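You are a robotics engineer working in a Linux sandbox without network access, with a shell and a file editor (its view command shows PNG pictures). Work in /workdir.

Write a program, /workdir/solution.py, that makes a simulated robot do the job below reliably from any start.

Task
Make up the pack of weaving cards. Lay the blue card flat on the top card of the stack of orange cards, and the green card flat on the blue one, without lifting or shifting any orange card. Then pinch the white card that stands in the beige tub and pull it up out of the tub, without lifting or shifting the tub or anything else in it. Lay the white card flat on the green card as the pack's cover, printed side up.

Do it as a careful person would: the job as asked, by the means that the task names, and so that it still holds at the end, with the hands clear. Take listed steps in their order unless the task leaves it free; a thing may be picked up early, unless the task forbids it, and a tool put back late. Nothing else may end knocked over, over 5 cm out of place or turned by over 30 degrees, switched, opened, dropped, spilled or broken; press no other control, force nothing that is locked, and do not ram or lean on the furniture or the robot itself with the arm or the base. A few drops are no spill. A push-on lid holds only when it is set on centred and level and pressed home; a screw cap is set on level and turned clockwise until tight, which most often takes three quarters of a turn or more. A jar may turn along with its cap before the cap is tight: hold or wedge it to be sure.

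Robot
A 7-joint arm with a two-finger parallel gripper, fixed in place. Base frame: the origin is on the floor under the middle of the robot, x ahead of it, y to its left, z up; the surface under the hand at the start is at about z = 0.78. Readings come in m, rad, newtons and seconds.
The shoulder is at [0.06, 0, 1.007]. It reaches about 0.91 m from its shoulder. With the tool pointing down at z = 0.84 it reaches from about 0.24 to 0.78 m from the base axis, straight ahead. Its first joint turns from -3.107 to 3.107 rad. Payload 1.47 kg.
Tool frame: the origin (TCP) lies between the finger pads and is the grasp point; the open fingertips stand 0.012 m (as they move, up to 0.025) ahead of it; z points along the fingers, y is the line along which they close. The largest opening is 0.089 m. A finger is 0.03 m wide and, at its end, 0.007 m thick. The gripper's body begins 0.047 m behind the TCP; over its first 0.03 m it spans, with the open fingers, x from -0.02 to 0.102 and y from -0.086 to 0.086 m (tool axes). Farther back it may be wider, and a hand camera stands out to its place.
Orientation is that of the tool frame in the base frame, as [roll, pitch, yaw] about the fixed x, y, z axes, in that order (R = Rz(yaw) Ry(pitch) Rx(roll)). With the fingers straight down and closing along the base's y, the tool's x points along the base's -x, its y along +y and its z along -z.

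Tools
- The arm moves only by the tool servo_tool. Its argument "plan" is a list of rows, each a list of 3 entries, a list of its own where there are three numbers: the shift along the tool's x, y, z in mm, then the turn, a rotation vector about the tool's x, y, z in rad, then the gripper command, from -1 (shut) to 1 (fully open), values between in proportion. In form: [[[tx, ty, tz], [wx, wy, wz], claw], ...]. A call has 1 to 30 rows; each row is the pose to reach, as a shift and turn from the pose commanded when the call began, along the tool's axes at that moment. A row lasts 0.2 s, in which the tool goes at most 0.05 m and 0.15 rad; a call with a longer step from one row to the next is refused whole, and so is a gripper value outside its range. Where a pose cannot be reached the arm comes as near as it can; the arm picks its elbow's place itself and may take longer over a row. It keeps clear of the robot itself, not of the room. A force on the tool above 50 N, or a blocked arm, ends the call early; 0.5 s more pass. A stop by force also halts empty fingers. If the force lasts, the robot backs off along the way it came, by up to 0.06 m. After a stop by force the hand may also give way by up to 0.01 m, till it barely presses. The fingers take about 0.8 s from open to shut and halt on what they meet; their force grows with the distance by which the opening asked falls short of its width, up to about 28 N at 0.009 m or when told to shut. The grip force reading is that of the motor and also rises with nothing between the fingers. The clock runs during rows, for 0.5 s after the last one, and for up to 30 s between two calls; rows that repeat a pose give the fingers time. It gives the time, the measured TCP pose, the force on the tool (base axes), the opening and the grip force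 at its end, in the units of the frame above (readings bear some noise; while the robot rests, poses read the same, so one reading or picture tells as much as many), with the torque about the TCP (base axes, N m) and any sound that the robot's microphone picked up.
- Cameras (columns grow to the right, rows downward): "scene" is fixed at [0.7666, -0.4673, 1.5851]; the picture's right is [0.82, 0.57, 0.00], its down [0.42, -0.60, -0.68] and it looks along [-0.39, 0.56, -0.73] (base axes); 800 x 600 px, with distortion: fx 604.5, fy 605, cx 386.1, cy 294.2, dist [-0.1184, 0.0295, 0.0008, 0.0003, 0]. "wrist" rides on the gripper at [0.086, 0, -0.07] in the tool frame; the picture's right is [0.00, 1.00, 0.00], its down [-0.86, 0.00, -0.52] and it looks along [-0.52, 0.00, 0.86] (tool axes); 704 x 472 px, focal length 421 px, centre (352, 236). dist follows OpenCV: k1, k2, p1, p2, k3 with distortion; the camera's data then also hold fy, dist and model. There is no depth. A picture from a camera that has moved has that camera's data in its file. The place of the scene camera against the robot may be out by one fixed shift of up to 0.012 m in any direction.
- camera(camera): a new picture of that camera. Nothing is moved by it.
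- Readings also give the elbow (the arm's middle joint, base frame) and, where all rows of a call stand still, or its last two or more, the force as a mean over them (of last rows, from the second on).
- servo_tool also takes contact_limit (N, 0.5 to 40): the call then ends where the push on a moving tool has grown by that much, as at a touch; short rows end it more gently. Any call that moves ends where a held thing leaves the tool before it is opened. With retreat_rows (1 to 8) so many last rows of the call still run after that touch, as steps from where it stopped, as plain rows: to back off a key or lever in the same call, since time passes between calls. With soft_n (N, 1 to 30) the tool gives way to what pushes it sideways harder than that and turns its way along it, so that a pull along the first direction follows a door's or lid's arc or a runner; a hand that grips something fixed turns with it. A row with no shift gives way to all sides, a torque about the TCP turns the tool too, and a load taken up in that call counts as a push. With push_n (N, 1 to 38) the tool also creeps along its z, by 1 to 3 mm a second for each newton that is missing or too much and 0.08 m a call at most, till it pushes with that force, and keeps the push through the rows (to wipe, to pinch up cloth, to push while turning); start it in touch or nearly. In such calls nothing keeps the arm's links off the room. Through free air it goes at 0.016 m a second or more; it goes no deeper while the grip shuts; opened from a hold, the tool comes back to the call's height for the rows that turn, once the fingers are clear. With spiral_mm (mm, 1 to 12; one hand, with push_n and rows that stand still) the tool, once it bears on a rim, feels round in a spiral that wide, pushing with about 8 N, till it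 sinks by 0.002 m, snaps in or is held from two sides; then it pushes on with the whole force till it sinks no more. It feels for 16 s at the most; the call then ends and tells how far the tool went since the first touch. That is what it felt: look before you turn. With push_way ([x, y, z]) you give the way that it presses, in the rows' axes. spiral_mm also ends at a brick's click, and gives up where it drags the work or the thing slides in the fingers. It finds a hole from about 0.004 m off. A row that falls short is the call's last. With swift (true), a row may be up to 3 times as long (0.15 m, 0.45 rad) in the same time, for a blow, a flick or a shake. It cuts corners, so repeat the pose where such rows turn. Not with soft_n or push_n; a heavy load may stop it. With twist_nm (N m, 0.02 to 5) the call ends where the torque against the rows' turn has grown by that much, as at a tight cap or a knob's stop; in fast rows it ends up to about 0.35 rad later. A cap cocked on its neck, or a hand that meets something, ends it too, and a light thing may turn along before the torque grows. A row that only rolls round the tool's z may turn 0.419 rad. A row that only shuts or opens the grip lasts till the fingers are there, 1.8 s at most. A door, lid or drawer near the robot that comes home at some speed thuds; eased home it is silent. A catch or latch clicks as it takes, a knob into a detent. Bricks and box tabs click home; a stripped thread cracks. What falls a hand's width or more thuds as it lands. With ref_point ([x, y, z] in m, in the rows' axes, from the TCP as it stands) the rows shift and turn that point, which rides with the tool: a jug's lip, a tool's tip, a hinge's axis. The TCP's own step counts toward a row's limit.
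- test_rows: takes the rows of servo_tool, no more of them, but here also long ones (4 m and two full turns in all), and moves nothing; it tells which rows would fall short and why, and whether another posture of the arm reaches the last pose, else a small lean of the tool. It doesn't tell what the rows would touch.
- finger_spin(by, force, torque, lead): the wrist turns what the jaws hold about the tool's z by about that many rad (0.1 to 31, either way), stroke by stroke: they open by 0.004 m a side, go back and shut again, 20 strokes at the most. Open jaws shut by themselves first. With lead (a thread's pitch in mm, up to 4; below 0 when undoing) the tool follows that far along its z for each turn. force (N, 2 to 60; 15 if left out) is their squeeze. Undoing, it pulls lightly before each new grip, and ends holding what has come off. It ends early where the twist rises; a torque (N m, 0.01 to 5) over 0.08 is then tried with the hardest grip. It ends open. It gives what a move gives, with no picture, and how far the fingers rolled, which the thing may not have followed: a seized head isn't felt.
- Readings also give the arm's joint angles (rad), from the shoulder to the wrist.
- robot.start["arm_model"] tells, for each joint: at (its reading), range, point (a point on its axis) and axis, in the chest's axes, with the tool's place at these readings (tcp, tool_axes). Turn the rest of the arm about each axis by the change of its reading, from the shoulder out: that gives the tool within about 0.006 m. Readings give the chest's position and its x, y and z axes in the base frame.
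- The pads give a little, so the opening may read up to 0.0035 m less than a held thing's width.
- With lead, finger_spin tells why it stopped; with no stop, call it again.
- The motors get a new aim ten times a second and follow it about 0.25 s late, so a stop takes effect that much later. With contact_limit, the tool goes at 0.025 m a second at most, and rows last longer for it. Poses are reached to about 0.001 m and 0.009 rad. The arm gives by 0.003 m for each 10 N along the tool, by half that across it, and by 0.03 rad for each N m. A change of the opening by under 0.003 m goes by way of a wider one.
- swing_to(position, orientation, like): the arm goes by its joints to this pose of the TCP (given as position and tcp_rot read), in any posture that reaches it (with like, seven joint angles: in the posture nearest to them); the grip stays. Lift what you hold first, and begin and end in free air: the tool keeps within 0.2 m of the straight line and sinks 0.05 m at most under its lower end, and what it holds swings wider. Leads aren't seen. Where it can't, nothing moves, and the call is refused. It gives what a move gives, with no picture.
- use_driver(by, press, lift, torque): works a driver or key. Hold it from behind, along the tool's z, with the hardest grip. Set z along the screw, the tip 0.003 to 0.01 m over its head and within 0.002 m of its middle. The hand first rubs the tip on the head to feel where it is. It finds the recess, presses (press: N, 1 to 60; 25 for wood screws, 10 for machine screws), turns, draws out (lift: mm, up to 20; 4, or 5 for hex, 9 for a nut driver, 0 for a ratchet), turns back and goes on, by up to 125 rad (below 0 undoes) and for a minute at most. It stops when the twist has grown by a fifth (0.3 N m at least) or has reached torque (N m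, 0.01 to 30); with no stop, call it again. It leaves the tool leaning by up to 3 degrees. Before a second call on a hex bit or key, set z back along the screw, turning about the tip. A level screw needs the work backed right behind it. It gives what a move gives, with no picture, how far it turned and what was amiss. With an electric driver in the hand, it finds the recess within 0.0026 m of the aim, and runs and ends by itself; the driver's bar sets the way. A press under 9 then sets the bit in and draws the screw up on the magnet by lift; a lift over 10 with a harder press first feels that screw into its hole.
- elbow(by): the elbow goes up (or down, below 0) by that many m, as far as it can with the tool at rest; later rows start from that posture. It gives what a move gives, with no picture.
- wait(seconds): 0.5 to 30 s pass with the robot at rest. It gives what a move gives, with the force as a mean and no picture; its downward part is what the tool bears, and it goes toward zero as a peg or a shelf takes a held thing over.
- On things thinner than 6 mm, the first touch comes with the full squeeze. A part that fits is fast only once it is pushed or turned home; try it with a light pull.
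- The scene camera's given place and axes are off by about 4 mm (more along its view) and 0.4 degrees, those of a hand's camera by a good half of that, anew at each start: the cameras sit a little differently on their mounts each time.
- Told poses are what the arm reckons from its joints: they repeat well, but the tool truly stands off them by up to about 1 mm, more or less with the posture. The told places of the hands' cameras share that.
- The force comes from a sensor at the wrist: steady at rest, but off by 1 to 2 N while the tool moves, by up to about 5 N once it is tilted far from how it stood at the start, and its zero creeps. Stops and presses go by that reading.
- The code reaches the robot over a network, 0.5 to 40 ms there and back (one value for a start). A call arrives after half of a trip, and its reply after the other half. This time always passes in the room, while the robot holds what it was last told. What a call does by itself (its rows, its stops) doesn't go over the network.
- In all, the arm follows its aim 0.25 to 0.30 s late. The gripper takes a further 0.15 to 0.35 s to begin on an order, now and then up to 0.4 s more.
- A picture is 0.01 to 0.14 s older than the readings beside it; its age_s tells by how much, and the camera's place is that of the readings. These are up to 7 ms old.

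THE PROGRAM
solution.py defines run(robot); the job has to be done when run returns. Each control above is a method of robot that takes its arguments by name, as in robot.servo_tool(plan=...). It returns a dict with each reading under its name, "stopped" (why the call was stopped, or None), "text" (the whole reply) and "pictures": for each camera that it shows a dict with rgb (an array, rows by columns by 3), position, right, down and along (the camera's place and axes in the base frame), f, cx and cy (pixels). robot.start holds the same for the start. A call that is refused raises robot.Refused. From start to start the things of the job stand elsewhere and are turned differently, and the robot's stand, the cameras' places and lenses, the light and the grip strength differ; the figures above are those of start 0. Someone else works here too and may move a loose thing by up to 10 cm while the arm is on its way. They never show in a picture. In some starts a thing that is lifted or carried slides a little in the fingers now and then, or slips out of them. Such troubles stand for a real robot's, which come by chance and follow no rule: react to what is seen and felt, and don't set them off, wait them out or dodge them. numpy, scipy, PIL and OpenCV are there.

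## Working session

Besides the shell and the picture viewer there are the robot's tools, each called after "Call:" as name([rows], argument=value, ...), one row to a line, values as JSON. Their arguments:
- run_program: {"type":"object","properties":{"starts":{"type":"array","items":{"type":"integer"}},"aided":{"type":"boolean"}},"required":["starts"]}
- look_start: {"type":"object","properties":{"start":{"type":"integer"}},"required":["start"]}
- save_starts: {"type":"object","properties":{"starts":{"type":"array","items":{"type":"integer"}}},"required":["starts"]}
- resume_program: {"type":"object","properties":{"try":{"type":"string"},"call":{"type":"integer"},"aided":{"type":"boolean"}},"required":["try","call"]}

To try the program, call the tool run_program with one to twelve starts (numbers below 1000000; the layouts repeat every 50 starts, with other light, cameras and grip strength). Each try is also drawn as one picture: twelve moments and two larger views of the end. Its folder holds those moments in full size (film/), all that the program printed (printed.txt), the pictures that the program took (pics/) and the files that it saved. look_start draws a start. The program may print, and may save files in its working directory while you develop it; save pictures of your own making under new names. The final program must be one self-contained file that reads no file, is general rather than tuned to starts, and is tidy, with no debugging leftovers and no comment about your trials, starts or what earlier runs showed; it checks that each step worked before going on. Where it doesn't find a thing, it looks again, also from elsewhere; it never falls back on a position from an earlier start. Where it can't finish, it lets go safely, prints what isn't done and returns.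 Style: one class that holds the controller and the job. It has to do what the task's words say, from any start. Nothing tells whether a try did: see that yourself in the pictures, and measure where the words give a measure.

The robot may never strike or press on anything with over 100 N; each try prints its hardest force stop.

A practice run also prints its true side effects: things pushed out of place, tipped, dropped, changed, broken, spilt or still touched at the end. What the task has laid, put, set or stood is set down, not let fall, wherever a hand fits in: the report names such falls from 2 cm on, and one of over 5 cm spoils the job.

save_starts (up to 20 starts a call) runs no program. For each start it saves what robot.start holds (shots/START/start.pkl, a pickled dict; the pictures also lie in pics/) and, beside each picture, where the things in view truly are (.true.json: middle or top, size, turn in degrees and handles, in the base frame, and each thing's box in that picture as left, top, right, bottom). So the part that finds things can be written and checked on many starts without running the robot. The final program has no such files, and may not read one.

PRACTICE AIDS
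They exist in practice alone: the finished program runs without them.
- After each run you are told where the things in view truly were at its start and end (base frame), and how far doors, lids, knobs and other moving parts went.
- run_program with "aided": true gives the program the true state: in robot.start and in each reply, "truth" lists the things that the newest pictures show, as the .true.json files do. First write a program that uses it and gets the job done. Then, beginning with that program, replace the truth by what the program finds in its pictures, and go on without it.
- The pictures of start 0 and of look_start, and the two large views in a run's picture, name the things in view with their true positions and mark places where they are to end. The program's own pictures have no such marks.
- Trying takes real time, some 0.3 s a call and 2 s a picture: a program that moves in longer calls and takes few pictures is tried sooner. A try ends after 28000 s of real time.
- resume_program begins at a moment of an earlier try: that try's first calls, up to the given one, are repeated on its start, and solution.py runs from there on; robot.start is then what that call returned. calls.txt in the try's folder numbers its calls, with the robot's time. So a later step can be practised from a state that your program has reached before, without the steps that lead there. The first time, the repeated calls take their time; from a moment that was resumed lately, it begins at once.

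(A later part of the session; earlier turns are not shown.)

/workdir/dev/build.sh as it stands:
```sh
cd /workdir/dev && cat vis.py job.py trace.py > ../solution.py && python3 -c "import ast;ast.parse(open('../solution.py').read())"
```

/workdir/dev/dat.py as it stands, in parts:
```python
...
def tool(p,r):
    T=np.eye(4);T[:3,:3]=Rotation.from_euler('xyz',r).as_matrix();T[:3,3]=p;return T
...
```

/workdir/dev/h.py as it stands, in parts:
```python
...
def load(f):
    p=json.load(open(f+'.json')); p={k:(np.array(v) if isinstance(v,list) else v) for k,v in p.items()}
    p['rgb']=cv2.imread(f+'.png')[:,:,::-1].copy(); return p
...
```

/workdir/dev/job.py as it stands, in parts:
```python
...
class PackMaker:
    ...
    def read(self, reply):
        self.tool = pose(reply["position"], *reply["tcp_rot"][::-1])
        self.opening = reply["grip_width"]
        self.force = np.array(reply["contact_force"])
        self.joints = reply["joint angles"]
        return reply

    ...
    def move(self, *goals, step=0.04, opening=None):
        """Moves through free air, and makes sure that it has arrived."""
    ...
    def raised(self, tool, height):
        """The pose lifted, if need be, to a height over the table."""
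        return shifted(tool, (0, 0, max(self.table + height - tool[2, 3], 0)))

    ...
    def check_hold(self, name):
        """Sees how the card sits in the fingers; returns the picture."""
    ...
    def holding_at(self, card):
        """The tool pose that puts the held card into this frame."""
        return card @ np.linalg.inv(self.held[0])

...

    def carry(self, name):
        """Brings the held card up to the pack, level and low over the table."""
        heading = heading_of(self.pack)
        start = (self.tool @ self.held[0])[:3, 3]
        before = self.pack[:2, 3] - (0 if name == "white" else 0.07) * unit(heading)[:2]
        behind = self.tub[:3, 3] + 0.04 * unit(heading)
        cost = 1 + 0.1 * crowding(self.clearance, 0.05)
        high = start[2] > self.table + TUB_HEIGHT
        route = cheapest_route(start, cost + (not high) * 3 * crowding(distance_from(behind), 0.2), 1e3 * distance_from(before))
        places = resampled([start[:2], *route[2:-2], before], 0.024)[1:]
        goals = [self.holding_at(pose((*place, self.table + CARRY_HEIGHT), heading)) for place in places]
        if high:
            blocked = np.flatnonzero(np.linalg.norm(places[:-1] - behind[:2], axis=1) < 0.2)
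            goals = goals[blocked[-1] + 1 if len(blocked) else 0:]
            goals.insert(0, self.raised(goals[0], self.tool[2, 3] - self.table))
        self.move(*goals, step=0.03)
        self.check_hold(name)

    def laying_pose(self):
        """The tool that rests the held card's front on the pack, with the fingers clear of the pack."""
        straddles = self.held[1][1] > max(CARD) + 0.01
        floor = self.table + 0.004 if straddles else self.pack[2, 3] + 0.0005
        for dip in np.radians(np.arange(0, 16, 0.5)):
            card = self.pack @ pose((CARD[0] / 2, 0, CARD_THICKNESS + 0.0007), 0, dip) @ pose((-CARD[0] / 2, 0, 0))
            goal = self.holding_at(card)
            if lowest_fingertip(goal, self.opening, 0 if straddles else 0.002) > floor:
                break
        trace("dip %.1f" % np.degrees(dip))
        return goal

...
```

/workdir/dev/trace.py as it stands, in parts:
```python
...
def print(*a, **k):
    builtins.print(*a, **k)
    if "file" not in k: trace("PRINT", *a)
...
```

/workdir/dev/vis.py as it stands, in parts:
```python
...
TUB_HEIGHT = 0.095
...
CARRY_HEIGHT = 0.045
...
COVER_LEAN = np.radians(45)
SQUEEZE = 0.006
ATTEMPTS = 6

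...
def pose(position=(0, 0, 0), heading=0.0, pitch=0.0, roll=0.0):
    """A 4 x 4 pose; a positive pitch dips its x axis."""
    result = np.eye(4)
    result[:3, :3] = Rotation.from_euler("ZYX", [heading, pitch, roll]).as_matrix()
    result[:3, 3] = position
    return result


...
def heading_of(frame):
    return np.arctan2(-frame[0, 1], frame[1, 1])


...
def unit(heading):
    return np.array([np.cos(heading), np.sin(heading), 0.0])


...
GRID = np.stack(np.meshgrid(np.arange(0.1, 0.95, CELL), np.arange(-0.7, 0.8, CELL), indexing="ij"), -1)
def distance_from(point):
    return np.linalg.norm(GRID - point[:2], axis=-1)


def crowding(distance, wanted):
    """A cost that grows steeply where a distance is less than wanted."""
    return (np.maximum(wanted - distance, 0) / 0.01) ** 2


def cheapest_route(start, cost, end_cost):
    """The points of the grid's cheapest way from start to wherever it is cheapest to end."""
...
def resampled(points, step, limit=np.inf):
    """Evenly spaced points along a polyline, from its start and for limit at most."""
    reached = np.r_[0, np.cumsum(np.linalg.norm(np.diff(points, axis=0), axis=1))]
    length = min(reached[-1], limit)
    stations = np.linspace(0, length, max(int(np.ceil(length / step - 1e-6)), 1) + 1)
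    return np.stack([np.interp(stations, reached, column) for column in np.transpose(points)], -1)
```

View /workdir/dev/a.png

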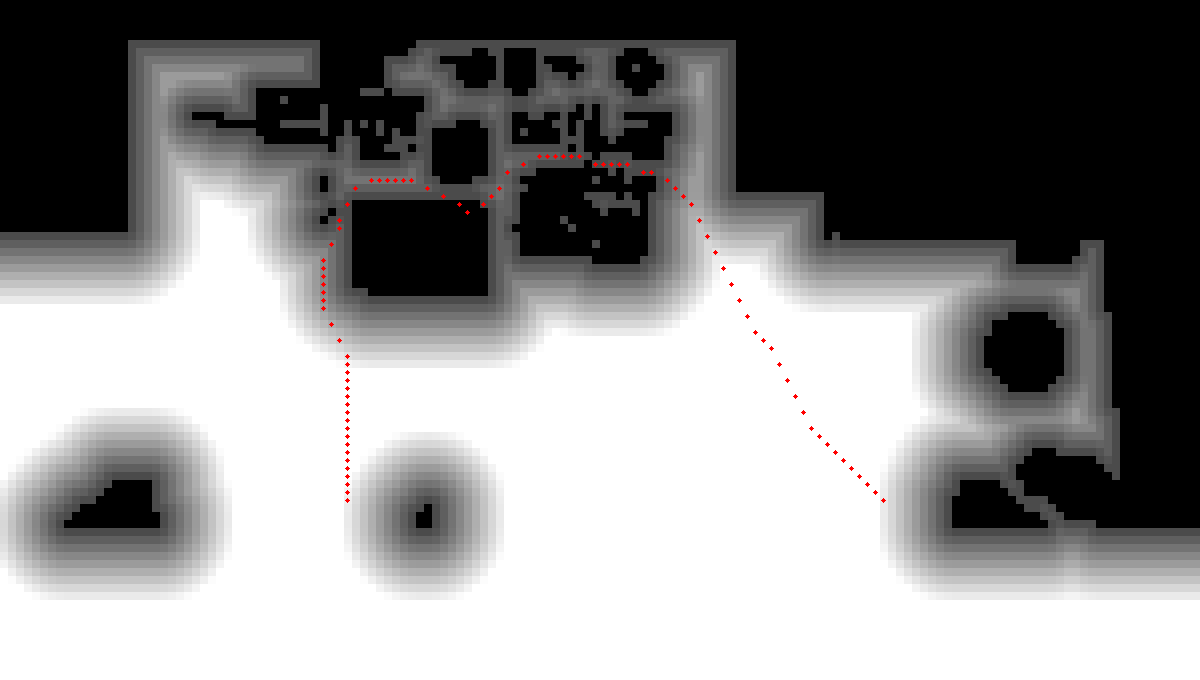

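```bash
cd /workdir/dev && python3 - <<'E'
s=open('job.py').read()
a=s.index('    def carry(self, name):'); b=s.index('    def laying_pose(self):')
s=s[:a]+'''    def carry(self, name):
        """Brings the held card up to the pack, low over the table and clear of the tub."""
        heading = heading_of(self.pack)
        start = (self.tool @ self.held[0])[:3, 3]
        before = self.pack[:2, 3] - (0.04 + self.held[1][0] / 2) * unit(heading)[:2]
        dip = 0.0 if name == "white" else CARRY_DIP
        from_tub = distance_from(self.tub[:3, 3] + (0.025 if dip else 0.05) * unit(heading))
        aside = np.abs((GRID - before) @ self.pack[:2, 1])
        cost = 1 + np.clip((0.07 - self.clearance) / 0.03, 0, 1) * (1 + aside / 0.02)
        high = start[2] > self.table + TUB_HEIGHT
        wanted = 0.18 if dip else 0.2
        route = cheapest_route(start, cost + (not high) * 3 * crowding(from_tub, wanted), 1e3 * distance_from(before))
        places = resampled([start[:2], *route[2:-2], before], 0.024)[1:]
        goals = [self.holding_at(pose((*place, self.table + CARRY_HEIGHT), heading, dip)) for place in places]
        if high:
            behind = self.tub[:3, 3] + 0.05 * unit(heading)
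            blocked = np.flatnonzero(np.linalg.norm(places[:-1] - behind[:2], axis=1) < 0.2)
            goals = goals[blocked[-1] + 1 if len(blocked) else 0:]
            goals.insert(0, self.raised(goals[0], self.tool[2, 3] - self.table))
        self.move(*goals, step=0.03)
        self.check_hold(name)

'''+s[b:]
open('job.py','w').write(s)
s=open('vis.py').read()
s=s.replace("SQUEEZE = 0.006\n","CARRY_DIP = np.radians(22)   # keeps the wrist bent while a small card is carried\nSQUEEZE = 0.006\n")
open('vis.py','w').write(s)
E
python3 - <<'E'
import json,glob,numpy as np
R=[]
for s in range(40):
    T={}
    for f in glob.glob(f'/workdir/shots/{s}/pics/*.true.json'):
        for t in json.load(open(f))['things']: T.setdefault(t['name'],t)
    try:
        p=np.array(T['weaving card']['centre']);g=lambda n:np.round(np.array(T[n]['centre'])[:2]-p[:2],3) if n in T else None
        print(s,p[:2],'tub',g('waste tub'),'blue',g('blue card blank'),'green',g('green card blank'))
    except KeyError as e: print(s,e)
E
```

```text
0 [0.749 0.221] tub [-0.35  -0.364] blue [-0.207  0.082] green [-0.203 -0.089]
1 [0.749 0.271] tub [-0.299 -0.018] blue [-0.357 -0.151] green [-0.45  -0.071]
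2 [0.799 0.221] tub [-0.315 -0.341] blue [-0.304 -0.018] green [-0.233 -0.189]
3 [0.699 0.221] tub [-0.26 -0.16] blue [-0.263  0.179] green [-0.294  0.023]
4 [0.799 0.271] tub [-0.233 -0.186] blue [-0.267  0.027] green [-0.419  0.027]
5 [0.749 0.271] tub [-0.377 -0.305] blue [-0.316  0.297] green [-0.267 -0.052]
6 [0.799 0.321] tub [-0.256 -0.167] blue [-0.394  0.127] green [-0.311  0.114]
7 [0.799 0.221] tub [-0.363 -0.383] blue [-0.413  0.144] green [-0.292  0.034]
8 [0.749 0.221] tub [-0.299 -0.095] blue [-0.347  0.148] green [-0.443 -0.257]
9 [0.749 0.321] tub [-0.228 -0.408] blue [-0.29   0.164] green [-0.431  0.064]
10 [0.699 0.271] tub [-0.279 -0.137] blue [-0.239  0.133] green [-0.327  0.078]
11 [0.699 0.271] tub [-0.308 -0.362] blue [-0.218  0.015] green [-0.334 -0.048]
12 [0.749 0.321] tub [-0.327 -0.241] blue [-0.209  0.068] green [-0.398  0.026]
13 [0.699 0.221] tub [-0.29 -0.38] blue [-0.25   0.121] green [-0.454 -0.19 ]
14 [0.749 0.221] tub [-0.132 -0.351] blue [-0.337  0.149] green [-0.345 -0.274]
15 [0.749 0.221] tub [-0.297  0.   ] blue [-0.437  0.056] green [-0.332 -0.185]
16 [0.749 0.271] tub [-0.386 -0.176] blue [-0.348  0.249] green [-0.248  0.14 ]
17 [0.749 0.221] tub [-0.419 -0.285] blue [-0.222 -0.036] green [-0.434 -0.095]
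18 [0.749 0.221] tub [-0.326 -0.425] blue [-0.288  0.249] green [-0.215 -0.065]
19 [0.699 0.221] tub [-0.42  -0.347] blue [-0.423  0.141] green [-0.343 -0.209]
20 [0.799 0.221] tub [-0.251 -0.223] blue [-0.448  0.234] green [-0.407 -0.209]
21 [0.699 0.271] tub [-0.427 -0.17 ] blue [-0.404  0.192] green [-0.244 -0.061]
22 [0.799 0.271] tub [-0.287 -0.388] blue [-0.301 -0.036] green [-0.435 -0.254]
23 [0.749 0.271] tub [-0.26  -0.272] blue [-0.393  0.152] green [-0.352 -0.097]
24 [0.699 0.221] tub [-0.353 -0.44 ] blue [-0.422  0.028] green [-0.369 -0.072]
25 [0.749 0.271] tub [-0.307 -0.339] blue [-0.219  0.056] green [-0.344  0.031]
26 [0.699 0.321] tub [-0.288 -0.307] blue [-0.397  0.273] green [-0.24   0.042]
27 [0.799 0.271] tub [-0.233 -0.322] blue [-0.236 -0.073] green [-0.365 -0.019]
28 [0.749 0.271] tub [-0.354 -0.279] blue [-0.281  0.232] green [-0.254  0.119]
29 [0.749 0.321] tub [-0.287 -0.409] blue [-0.232 -0.061] green [-0.377 -0.116]
30 [0.749 0.271] tub [-0.347 -0.371] blue [-0.267  0.175] green [-0.308 -0.058]
31 [0.799 0.221] tub [-0.223 -0.253] blue [-0.296  0.161] green [-0.45  -0.255]
32 [0.749 0.271] tub [-0.326 -0.168] blue [-0.389  0.214] green [-0.318  0.089]
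33 [0.749 0.271] tub [-0.29  -0.399] blue [-0.382  0.094] green [-0.371 -0.089]
34 [0.699 0.321] tub [-0.372 -0.212] blue [-0.333  0.078] green [-0.202  0.061]
35 [0.799 0.271] tub [-0.398 -0.216] blue [-0.262  0.168] green [-0.291 -0.04 ]
36 [0.699 0.271] tub [-0.284 -0.119] blue [-0.25   0.179] green [-0.379  0.119]
37 [0.749 0.271] tub [-0.225 -0.388] blue [-0.256  0.156] green [-0.454 -0.284]
38 [0.699 0.271] tub [-0.382 -0.21 ] blue [-0.286 -0.038] green [-0.403  0.002]
39 [0.699 0.271] tub [-0.308 -0.179] blue [-0.347  0.166] green [-0.436 -0.233]
```

```bash
cd /workdir/dev && python3 - <<'E'
s=open('job.py').read()
s=s.replace('''(0.04 + self.held[1][0] / 2) * unit(heading)[:2]''','''(0 if name == "white" else 0.07) * unit(heading)[:2]''')
open('job.py','w').write(s)
E
sh build.sh
```

```text
(no output)
```

Call:
run_program(starts=[1,9,10,11,12,14,15,16,17,18])

```text
start 1: the program ran to its end; ended at 320 s after 201 calls; force stops 0; side effects: none; picture: runs/018_start1/film.png
truly, at the start (base frame, m): blue card blank middle [0.392, 0.12, 0.78], turned -155.0 degrees; weaving card middle [0.749, 0.271, 0.789], turned -83.0 degrees; green card blank middle [0.299, 0.2, 0.78], turned -175.0 degrees; pasteboard stock card middle [0.476, 0.259, 0.845], turned -167.0 degrees; waste tub middle [0.45, 0.253, 0.828], turned 103.0 degrees; brass bead bangle middle [0.45, 0.253, 0.787], turned 103.0 degrees; threading chart middle [0.633, 0.32, 0.78], its own corners [[0.577, 0.41, 0.78], [0.571, 0.234, 0.78], [0.689, 0.23, 0.78], [0.695, 0.406, 0.78]], 100% lying open; bead box lid middle [0.671, 0.123, 0.805], turned to -0.0 degrees (shut 0.0, open 170.0); red bead box middle [0.671, 0.12, 0.792], turned -91.0 degrees; lace bobbin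 bag middle [0.679, 0.467, 0.789], turned -90.0 degrees; weaving card middle [0.749, 0.271, 0.789], turned -83.0 degrees; weaving card middle [0.749, 0.272, 0.788], turned -83.0 degrees; weaving card middle [0.75, 0.271, 0.787], turned -84.0 degrees
truly, at the end (base frame, m): green card blank middle [0.777, 0.281, 0.791], turned 170.0 degrees; pasteboard stock card middle [0.748, 0.271, 0.792], turned 7.0 degrees; waste tub middle [0.45, 0.253, 0.828], turned 103.0 degrees; weaving card middle [0.753, 0.269, 0.781], turned -77.0 degrees; weaving card middle [0.753, 0.269, 0.78], turned -73.0 degrees; threading chart middle [0.633, 0.32, 0.78], its own corners [[0.577, 0.41, 0.78], [0.571, 0.234, 0.78], [0.689, 0.23, 0.78], [0.695, 0.406, 0.78]], 100% lying open; bead box lid middle [0.671, 0.123, 0.805], turned to -0.0 degrees (shut 0.0, open 170.0); clear seed bead bag middle [0.782, 0.182, 0.783], turned -90.0 degrees; drop spindle middle [0.77, 0.479, 0.796], turned -13.0 degrees; red bead box middle [0.671, 0.12, 0.792], turned -91.0 degrees; old shell piece bag middle [0.786, 0.373, 0.786], turned -90.0 degrees; green bead bag middle [0.855, 0.279, 0.786], turned -90.0 degrees; amber bead bag middle [0.858, 0.226, 0.786], turned -90.0 degrees; gold bugle bead bag middle [0.78, 0.116, 0.783], turned -90.0 degrees; lace bobbin bag middle [0.679, 0.467, 0.789], turned -90.0 degrees; shell disc bag middle [0.871, 0.144, 0.784], turned -90.0 degrees
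truly, parts that move: bead box lid turns from 0 (shut) to 170 (open) degrees: -0 at the start, -0 to -0 on the way, -0 at the end

start 9: the program ran to its end; ended at 339 s after 229 calls; force stops 0; side effects: none; picture: runs/018_start9/film.png
truly, at the start (base frame, m): blue card blank middle [0.459, 0.485, 0.78], turned -82.0 degrees; weaving card middle [0.749, 0.321, 0.789], turned -83.0 degrees; green card blank middle [0.318, 0.385, 0.78], turned -101.0 degrees; pasteboard stock card middle [0.508, -0.064, 0.845], turned -60.0 degrees; waste tub middle [0.521, -0.087, 0.828], turned -150.0 degrees; threading chart middle [0.633, 0.37, 0.78], its own corners [[0.577, 0.46, 0.78], [0.571, 0.284, 0.78], [0.689, 0.28, 0.78], [0.695, 0.456, 0.78]], 100% lying open
truly, at the end (base frame, m): blue card blank middle [0.835, 0.334, 0.786], turned -85.0 degrees; weaving card middle [0.836, 0.333, 0.786], turned -85.0 degrees; green card blank middle [0.836, 0.333, 0.787], turned -85.0 degrees; pasteboard stock card middle [0.749, 0.321, 0.79], turned 6.0 degrees; waste tub middle [0.521, -0.087, 0.828], turned -150.0 degrees; weaving card middle [0.753, 0.319, 0.78], turned -73.0 degrees; threading chart middle [0.633, 0.37, 0.78], its own corners [[0.577, 0.46, 0.78], [0.571, 0.284, 0.78], [0.689, 0.28, 0.78], [0.695, 0.456, 0.78]], 100% lying open; bead box lid middle [0.671, 0.173, 0.805], turned to -0.0 degrees (shut 0.0, open 170.0); clear seed bead bag middle [0.782, 0.232, 0.783], turned -90.0 degrees; weaving card middle [0.82, 0.33, 0.784], turned -82.0 degrees; drop spindle middle [0.77, 0.529, 0.796], turned -13.0 degrees; old shell piece bag middle [0.786, 0.423, 0.786], turned -90.0 degrees; red bead box middle [0.671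, 0.17, 0.792], turned -91.0 degrees; weaving card middle [0.838, 0.332, 0.785], turned -89.0 degrees; weaving card middle [0.843, 0.333, 0.783], turned -88.0 degrees; gold bugle bead bag middle [0.78, 0.166, 0.783], turned -90.0 degrees
truly, parts that move: bead scale tare button slides from 0 (shut) to 2 (open) mm: -0 at the start, -0 to -0 on the way, -0 at the end; bead box lid turns from 0 (shut) to 170 (open) degrees: -0 at the start, -0 to -0 on the way, -0 at the end
blue card: the card has left the fingers
blue card: the card has left the fingers

start 10: the program ran to its end; ended at 212 s after 150 calls; force stops 0; side effects: none; picture: runs/018_start10/film.png
truly, at the start (base frame, m): blue card blank middle [0.46, 0.404, 0.78], turned 179.0 degrees; weaving card middle [0.699, 0.271, 0.789], turned -83.0 degrees; green card blank middle [0.372, 0.349, 0.78], turned 174.0 degrees; pasteboard stock card middle [0.397, 0.12, 0.845], turned 31.0 degrees; waste tub middle [0.42, 0.134, 0.828], turned -59.0 degrees; brass bead bangle middle [0.42, 0.134, 0.787], turned -59.0 degrees; bead box lid middle [0.621, 0.123, 0.805], turned to -0.0 degrees (shut 0.0, open 170.0); red bead box middle [0.621, 0.12, 0.792], turned -91.0 degrees
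truly, at the end (base frame, m): pasteboard stock card middle [0.699, 0.27, 0.792], turned 7.0 degrees; waste tub middle [0.42, 0.134, 0.828], turned -59.0 degrees; threading chart middle [0.583, 0.32, 0.78], its own corners [[0.527, 0.41, 0.78], [0.521, 0.234, 0.78], [0.639, 0.23, 0.78], [0.645, 0.406, 0.78]], 100% lying open; bead box lid middle [0.621, 0.123, 0.805], turned to -0.0 degrees (shut 0.0, open 170.0); clear seed bead bag middle [0.732, 0.182, 0.783], turned -90.0 degrees; red bead box middle [0.621, 0.12, 0.792], turned -91.0 degrees; drop spindle middle [0.72, 0.479, 0.796], turned -13.0 degrees; old shell piece bag middle [0.736, 0.373, 0.786], turned -90.0 degrees; green bead bag middle [0.805, 0.279, 0.786], turned -90.0 degrees; amber bead bag middle [0.808, 0.226, 0.786], turned -90.0 degrees; gold bugle bead bag middle [0.73, 0.116, 0.783], turned -90.0 degrees; lace bobbin bag middle [0.629, 0.467, 0.789], turned -90.0 degrees; shell disc bag middle [0.821, 0.144, 0.784], turned -90.0 degrees; bag of spare bags middle [0.809, 0.409, 0.782], turned -90.0 degrees; dark seed bead bag middle [0.84, 0.374, 0.783], turned -90.0 degrees; old card packet middle [0.744, 0.466, 0.782], turned -90.0 degrees
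truly, parts that move: bead box lid turns from 0 (shut) to 170 (open) degrees: -0 at the start, -0 to -0 on the way, -0 at the end; bead scale tare button slides from 0 (shut) to 2 (open) mm: -0 at the start, -0 to -0 on the way, -0 at the end

start 11: the program ran to its end; ended at 236 s after 155 calls; force stops 0; side effects: none; picture: runs/018_start11/film.png
truly, at the start (base frame, m): blue card blank middle [0.481, 0.286, 0.78], turned 59.0 degrees; weaving card middle [0.699, 0.271, 0.789], turned -83.0 degrees; green card blank middle [0.365, 0.223, 0.78], turned -66.0 degrees; pasteboard stock card middle [0.377, -0.114, 0.845], turned 59.0 degrees; waste tub middle [0.391, -0.091, 0.828], turned -31.0 degrees
truly, at the end (base frame, m): pasteboard stock card middle [0.699, 0.269, 0.792], turned 6.0 degrees; waste tub middle [0.391, -0.091, 0.828], turned -31.0 degrees; weaving card middle [0.703, 0.269, 0.781], turned -77.0 degrees; threading chart middle [0.583, 0.32, 0.78], its own corners [[0.527, 0.41, 0.78], [0.521, 0.234, 0.78], [0.639, 0.23, 0.78], [0.645, 0.406, 0.78]], 100% lying open; bead box lid middle [0.621, 0.123, 0.805], turned to -0.0 degrees (shut 0.0, open 170.0); clear seed bead bag middle [0.732, 0.182, 0.783], turned -90.0 degrees; red bead box middle [0.621, 0.12, 0.792], turned -91.0 degrees; drop spindle middle [0.72, 0.479, 0.796], turned -13.0 degrees; old shell piece bag middle [0.736, 0.373, 0.786], turned -90.0 degrees; green bead bag middle [0.805, 0.279, 0.786], turned -90.0 degrees; amber bead bag middle [0.808, 0.226, 0.786], turned -90.0 degrees; gold bugle bead bag middle [0.73, 0.116, 0.783], turned -90.0 degrees; lace bobbin bag middle [0.629, 0.467, 0.789], turned -90.0 degrees; shell disc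 bag middle [0.821, 0.144, 0.784], turned -90.0 degrees; bag of spare bags middle [0.809, 0.409, 0.782], turned -90.0 degrees; dark seed bead bag middle [0.84, 0.374, 0.783], turned -90.0 degrees
truly, parts that move: bead scale tare button slides from 0 (shut) to 2 (open) mm: -0 at the start, -0 to -0 on the way, -0 at the end; bead box lid turns from 0 (shut) to 170 (open) degrees: -0 at the start, -0 to -0 on the way, -0 at the end

start 12: the program ran to its end; ended at 218 s after 155 calls; force stops 0; side effects: none; picture: runs/018_start12/film.png
truly, at the start (base frame, m): blue card blank middle [0.54, 0.389, 0.78], turned -7.0 degrees; weaving card middle [0.749, 0.321, 0.789], turned -83.0 degrees; green card blank middle [0.351, 0.347, 0.78], turned -127.0 degrees; pasteboard stock card middle [0.399, 0.093, 0.845], turned -28.0 degrees; waste tub middle [0.422, 0.08, 0.828], turned -118.0 degrees; brass bead bangle middle [0.422, 0.08, 0.787], turned -118.0 degrees; bead box lid middle [0.671, 0.173, 0.805], turned to -0.0 degrees (shut 0.0, open 170.0); red bead box middle [0.671, 0.17, 0.792], turned -91.0 degrees; threading chart middle [0.633, 0.37, 0.78], its own corners [[0.577, 0.46, 0.78], [0.571, 0.284, 0.78], [0.689, 0.28, 0.78], [0.695, 0.456, 0.78]], 100% lying open; weaving card middle [0.749, 0.322, 0.788], turned -83.0 degrees; weaving card middle [0.75, 0.321, 0.787], turned -84.0 degrees; weaving card middle [0.75, 0.321, 0.786], turned -83.0 degrees; weaving card middle [0.75, 0.32, 0.785], turned -84.0 degrees; weaving card middle [0.752, 0.32, 0.783], turned -80.0 degrees; weaving card middle [0.753, 0.319, 0.781], turned -77.0 degrees; weaving card middle [0.753, 0.319, 0.78], turned -73.0 degrees
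truly, at the end (base frame, m): pasteboard stock card middle [0.749, 0.322, 0.792], turned 6.0 degrees; waste tub middle [0.422, 0.08, 0.828], turned -118.0 degrees; threading chart middle [0.633, 0.37, 0.78], its own corners [[0.577, 0.46, 0.78], [0.571, 0.284, 0.78], [0.689, 0.28, 0.78], [0.695, 0.456, 0.78]], 100% lying open; bead box lid middle [0.671, 0.173, 0.805], turned to -0.0 degrees (shut 0.0, open 170.0); clear seed bead bag middle [0.782, 0.232, 0.783], turned -90.0 degrees; drop spindle middle [0.77, 0.529, 0.796], turned -13.0 degrees; old shell piece bag middle [0.786, 0.423, 0.786], turned -90.0 degrees; red bead box middle [0.671, 0.17, 0.792], turned -91.0 degrees; green bead bag middle [0.855, 0.329, 0.786], turned -90.0 degrees; amber bead bag middle [0.858, 0.276, 0.786], turned -90.0 degrees; gold bugle bead bag middle [0.78, 0.166, 0.783], turned -90.0 degrees; lace bobbin bag middle [0.679, 0.517, 0.789], turned -90.0 degrees; shell disc bag middle [0.871, 0.194, 0.784], turned -90.0 degrees; bag of spare bags middle [0.859, 0.459, 0.782], turned -90.0 degrees; dark seed bead bag middle [0.89, 0.424, 0.783], turned -90.0 degrees; old card packet middle [0.794, 0.516, 0.782], turned -90.0 degrees
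truly, parts that move: bead box lid turns from 0 (shut) to 170 (open) degrees: -0 at the start, -0 to -0 on the way, -0 at the end; bead scale tare button slides from 0 (shut) to 2 (open) mm: -0 at the start, -0 to -0 on the way, -0 at the end

start 14: the program ran to its end; ended at 351 s after 227 calls; force stops 0; side effects: bag green was pushed out of place; tablet was pushed out of place; picture: runs/018_start14/film.png
truly, at the start (base frame, m): blue card blank middle [0.412, 0.37, 0.78], turned 4.0 degrees; weaving card middle [0.749, 0.221, 0.789], turned -83.0 degrees; green card blank middle [0.404, -0.053, 0.78], turned -25.0 degrees; pasteboard stock card middle [0.63, -0.107, 0.845], turned -120.0 degrees; waste tub middle [0.617, -0.13, 0.828], turned 150.0 degrees; threading chart middle [0.633, 0.27, 0.78], its own corners [[0.577, 0.36, 0.78], [0.571, 0.184, 0.78], [0.689, 0.18, 0.78], [0.695, 0.356, 0.78]], 100% lying open
truly, at the end (base frame, m): blue card blank middle [0.842, 0.239, 0.79], turned -10.0 degrees; weaving card middle [0.842, 0.239, 0.789], turned -100.0 degrees; green card blank middle [0.841, 0.241, 0.791], turned -10.0 degrees; pasteboard stock card middle [0.758, 0.221, 0.781], turned 7.0 degrees; waste tub middle [0.617, -0.13, 0.828], turned 150.0 degrees; threading chart middle [0.662, 0.279, 0.78], its own corners [[0.609, 0.371, 0.78], [0.597, 0.195, 0.78], [0.715, 0.187, 0.78], [0.726, 0.363, 0.78]], 100% lying open; bead box lid middle [0.672, 0.073, 0.805], turned to -0.0 degrees (shut 0.0, open 170.0); clear seed bead bag middle [0.782, 0.132, 0.783], turned -90.0 degrees; red bead box middle [0.672, 0.07, 0.792], turned -91.0 degrees; drop spindle middle [0.77, 0.429, 0.796], turned -13.0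 degrees; weaving card middle [0.844, 0.237, 0.789], turned -95.0 degrees; old shell piece bag middle [0.787, 0.326, 0.786], turned -87.0 degrees; weaving card middle [0.848, 0.235, 0.788], turned -90.0 degrees; weaving card middle [0.849, 0.234, 0.787], turned -89.0 degrees; weaving card middle [0.844, 0.228, 0.78], turned -76.0 degrees; weaving card middle [0.85, 0.233, 0.786], turned -85.0 degrees
truly, parts that move: bead scale tare button slides from 0 (shut) to 2 (open) mm: -0 at the start, -0 to -0 on the way, -0 at the end; bead box lid turns from 0 (shut) to 170 (open) degrees: -0 at the start, -0 to -0 on the way, -0 at the end
blue card: the card has left the fingers

start 15: the program ran to its end; ended at 262 s after 165 calls; force stops 0; side effects: none; picture: runs/018_start15/film.png
truly, at the start (base frame, m): blue card blank middle [0.312, 0.277, 0.78], turned -28.0 degrees; weaving card middle [0.749, 0.221, 0.789], turned -83.0 degrees; green card blank middle [0.417, 0.036, 0.78], turned 110.0 degrees; pasteboard stock card middle [0.453, 0.194, 0.845], turned 91.0 degrees; waste tub middle [0.452, 0.221, 0.828], turned 1.0 degrees
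truly, at the end (base frame, m): pasteboard stock card middle [0.752, 0.22, 0.792], turned 6.0 degrees; waste tub middle [0.452, 0.221, 0.828], turned 1.0 degrees; weaving card middle [0.752, 0.22, 0.783], turned -80.0 degrees; weaving card middle [0.753, 0.219, 0.781], turned -77.0 degrees; weaving card middle [0.753, 0.219, 0.78], turned -73.0 degrees; threading chart middle [0.633, 0.27, 0.78], its own corners [[0.577, 0.36, 0.78], [0.571, 0.184, 0.78], [0.689, 0.18, 0.78], [0.695, 0.356, 0.78]], 100% lying open; bead box lid middle [0.671, 0.073, 0.805], turned to -0.0 degrees (shut 0.0, open 170.0); clear seed bead bag middle [0.782, 0.132, 0.783], turned -90.0 degrees; red bead box middle [0.671, 0.07, 0.792], turned -91.0 degrees; drop spindle middle [0.77, 0.429, 0.796], turned -13.0 degrees; old shell piece bag middle [0.786, 0.323, 0.786], turned -90.0 degrees; green bead bag middle [0.855, 0.229, 0.786], turned -90.0 degrees; amber bead bag middle [0.858, 0.176, 0.786], turned -90.0 degrees; gold bugle bead bag middle [0.78, 0.066, 0.783], turned -90.0 degrees; lace bobbin bag middle [0.679, 0.417, 0.789], turned -90.0 degrees; shell disc bag middle [0.871, 0.094, 0.784], turned -90.0 degrees
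truly, parts that move: bead box lid turns from 0 (shut) to 170 (open) degrees: -0 at the start, -0 to -0 on the way, -0 at the end

start 16: the program ran to its end; ended at 230 s after 157 calls; force stops 0; side effects: none; picture: runs/018_start16/film.png
truly, at the start (base frame, m): blue card blank middle [0.401, 0.52, 0.78], turned -11.0 degrees; weaving card middle [0.749, 0.271, 0.789], turned -83.0 degrees; green card blank middle [0.501, 0.411, 0.78], turned 29.0 degrees; pasteboard stock card middle [0.355, 0.12, 0.845], turned -74.0 degrees; waste tub middle [0.363, 0.095, 0.828], turned -164.0 degrees; brass bead bangle middle [0.363, 0.095, 0.787], turned -164.0 degrees; bead box lid middle [0.671, 0.123, 0.805], turned to -0.0 degrees (shut 0.0, open 170.0); red bead box middle [0.671, 0.12, 0.792], turned -91.0 degrees; threading chart middle [0.633, 0.32, 0.78], its own corners [[0.577, 0.41, 0.78], [0.571, 0.234, 0.78], [0.689, 0.23, 0.78], [0.695, 0.406, 0.78]], 100% lying open; black bead bag middle [0.78, 0.065, 0.786], turned -90.0 degrees; gold bugle bead bag middle [0.78, 0.116, 0.783], turned -90.0 degrees; clear seed bead bag middle [0.782, 0.182, 0.783], turned -90.0 degrees; weaving card middle [0.749, 0.271, 0.789], turned -83.0 degrees; weaving card middle [0.749, 0.272, 0.788], turned -83.0 degrees; weaving card middle [0.75, 0.271, 0.786], turned -83.0 degrees; weaving card middle [0.75, 0.27, 0.785], turned -84.0 degrees
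truly, at the end (base frame, m): pasteboard stock card middle [0.749, 0.271, 0.792], turned 7.0 degrees; waste tub middle [0.363, 0.095, 0.828], turned -164.0 degrees; threading chart middle [0.633, 0.32, 0.78], its own corners [[0.577, 0.41, 0.78], [0.571, 0.234, 0.78], [0.689, 0.23, 0.78], [0.695, 0.406, 0.78]], 100% lying open; bead box lid middle [0.671, 0.123, 0.805], turned to -0.0 degrees (shut 0.0, open 170.0); clear seed bead bag middle [0.782, 0.182, 0.783], turned -90.0 degrees; drop spindle middle [0.77, 0.479, 0.796], turned -13.0 degrees; old shell piece bag middle [0.786, 0.373, 0.786], turned -90.0 degrees; red bead box middle [0.671, 0.12, 0.792], turned -91.0 degrees; green bead bag middle [0.855, 0.279, 0.786], turned -90.0 degrees; amber bead bag middle [0.858, 0.226, 0.786], turned -90.0 degrees; gold bugle bead bag middle [0.78, 0.116, 0.783], turned -90.0 degrees; lace bobbin bag middle [0.679, 0.467, 0.789], turned -90.0 degrees; shell disc bag middle [0.871, 0.144, 0.784], turned -90.0 degrees; bag of spare bags middle [0.859, 0.409, 0.782], turned -90.0 degrees; dark seed bead bag middle [0.89, 0.374, 0.783], turned -90.0 degrees; old card packet middle [0.794, 0.466, 0.782], turned -90.0 degrees
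truly, parts that move: bead box lid turns from 0 (shut) to 170 (open) degrees: -0 at the start, -0 to -0 on the way, -0 at the end; bead scale tare button slides from 0 (shut) to 2 (open) mm: -0 at the start, -0 to -0 on the way, -0 at the end

start 17: the program ran to its end; ended at 318 s after 208 calls; force stops 1, the hardest at 50 N; side effects: none; picture: runs/018_start17/film.png
truly, at the start (base frame, m): blue card blank middle [0.527, 0.185, 0.78], turned 131.0 degrees; weaving card middle [0.749, 0.221, 0.789], turned -83.0 degrees; green card blank middle [0.315, 0.126, 0.78], turned -150.0 degrees; pasteboard stock card middle [0.356, -0.057, 0.845], turned -165.0 degrees; waste tub middle [0.33, -0.064, 0.828], turned 105.0 degrees
truly, at the end (base frame, m): pasteboard stock card middle [0.759, 0.223, 0.792], turned 7.0 degrees; waste tub middle [0.33, -0.064, 0.828], turned 105.0 degrees; weaving card middle [0.751, 0.22, 0.784], turned -82.0 degrees; weaving card middle [0.752, 0.22, 0.783], turned -80.0 degrees; weaving card middle [0.752, 0.219, 0.782], turned -81.0 degrees; weaving card middle [0.753, 0.219, 0.781], turned -77.0 degrees; weaving card middle [0.753, 0.219, 0.78], turned -73.0 degrees; threading chart middle [0.633, 0.27, 0.78], its own corners [[0.577, 0.36, 0.78], [0.571, 0.184, 0.78], [0.689, 0.18, 0.78], [0.695, 0.356, 0.78]], 100% lying open; bead box lid middle [0.671, 0.073, 0.805], turned to -0.0 degrees (shut 0.0, open 170.0); clear seed bead bag middle [0.782, 0.132, 0.783], turned -90.0 degrees; drop spindle middle [0.77, 0.429, 0.796], turned -13.0 degrees; old shell piece bag middle [0.786, 0.323, 0.786], turned -90.0 degrees; red bead box middle [0.671, 0.07, 0.792], turned -91.0 degrees; green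 bead bag middle [0.855, 0.229, 0.786], turned -90.0 degrees; amber bead bag middle [0.858, 0.176, 0.786], turned -90.0 degrees; gold bugle bead bag middle [0.78, 0.066, 0.783], turned -90.0 degrees
truly, parts that move: bead box lid turns from 0 (shut) to 170 (open) degrees: -0 at the start, -0 to -0 on the way, -0 at the end; bead scale tare button slides from 0 (shut) to 2 (open) mm: -0 at the start, -0 to -0 on the way, -0 at the end
green card: the fingers have met the table
white card: the white card has moved

start 18: the program ran to its end; ended at 251 s after 163 calls; force stops 0; side effects: none; picture: runs/018_start18/film.png
truly, at the start (base frame, m): blue card blank middle [0.461, 0.47, 0.78], turned 87.0 degrees; weaving card middle [0.749, 0.221, 0.789], turned -83.0 degrees; green card blank middle [0.534, 0.156, 0.78], turned 88.0 degrees; pasteboard stock card middle [0.397, -0.199, 0.845], turned -12.0 degrees; waste tub middle [0.423, -0.204, 0.828], turned -102.0 degrees
truly, at the end (base frame, m): pasteboard stock card middle [0.749, 0.221, 0.792], turned 6.0 degrees; waste tub middle [0.423, -0.204, 0.828], turned -102.0 degrees; weaving card middle [0.752, 0.22, 0.783], turned -80.0 degrees; weaving card middle [0.752, 0.219, 0.782], turned -81.0 degrees; weaving card middle [0.753, 0.219, 0.781], turned -77.0 degrees; weaving card middle [0.753, 0.219, 0.78], turned -73.0 degrees; threading chart middle [0.633, 0.27, 0.78], its own corners [[0.577, 0.36, 0.78], [0.571, 0.184, 0.78], [0.689, 0.18, 0.78], [0.695, 0.356, 0.78]], 100% lying open; bead box lid middle [0.671, 0.073, 0.805], turned to -0.0 degrees (shut 0.0, open 170.0); clear seed bead bag middle [0.782, 0.132, 0.783], turned -90.0 degrees; drop spindle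 middle [0.77, 0.429, 0.796], turned -13.0 degrees; old shell piece bag middle [0.786, 0.323, 0.786], turned -90.0 degrees; red bead box middle [0.671, 0.07, 0.792], turned -91.0 degrees; green bead bag middle [0.855, 0.229, 0.786], turned -90.0 degrees; amber bead bag middle [0.858, 0.176, 0.786], turned -90.0 degrees; gold bugle bead bag middle [0.78, 0.066, 0.783], turned -90.0 degrees; lace bobbin bag middle [0.679, 0.417, 0.789], turned -90.0 degrees
truly, parts that move: bead box lid turns from 0 (shut) to 170 (open) degrees: -0 at the start, -0 to -0 on the way, -0 at the end
```

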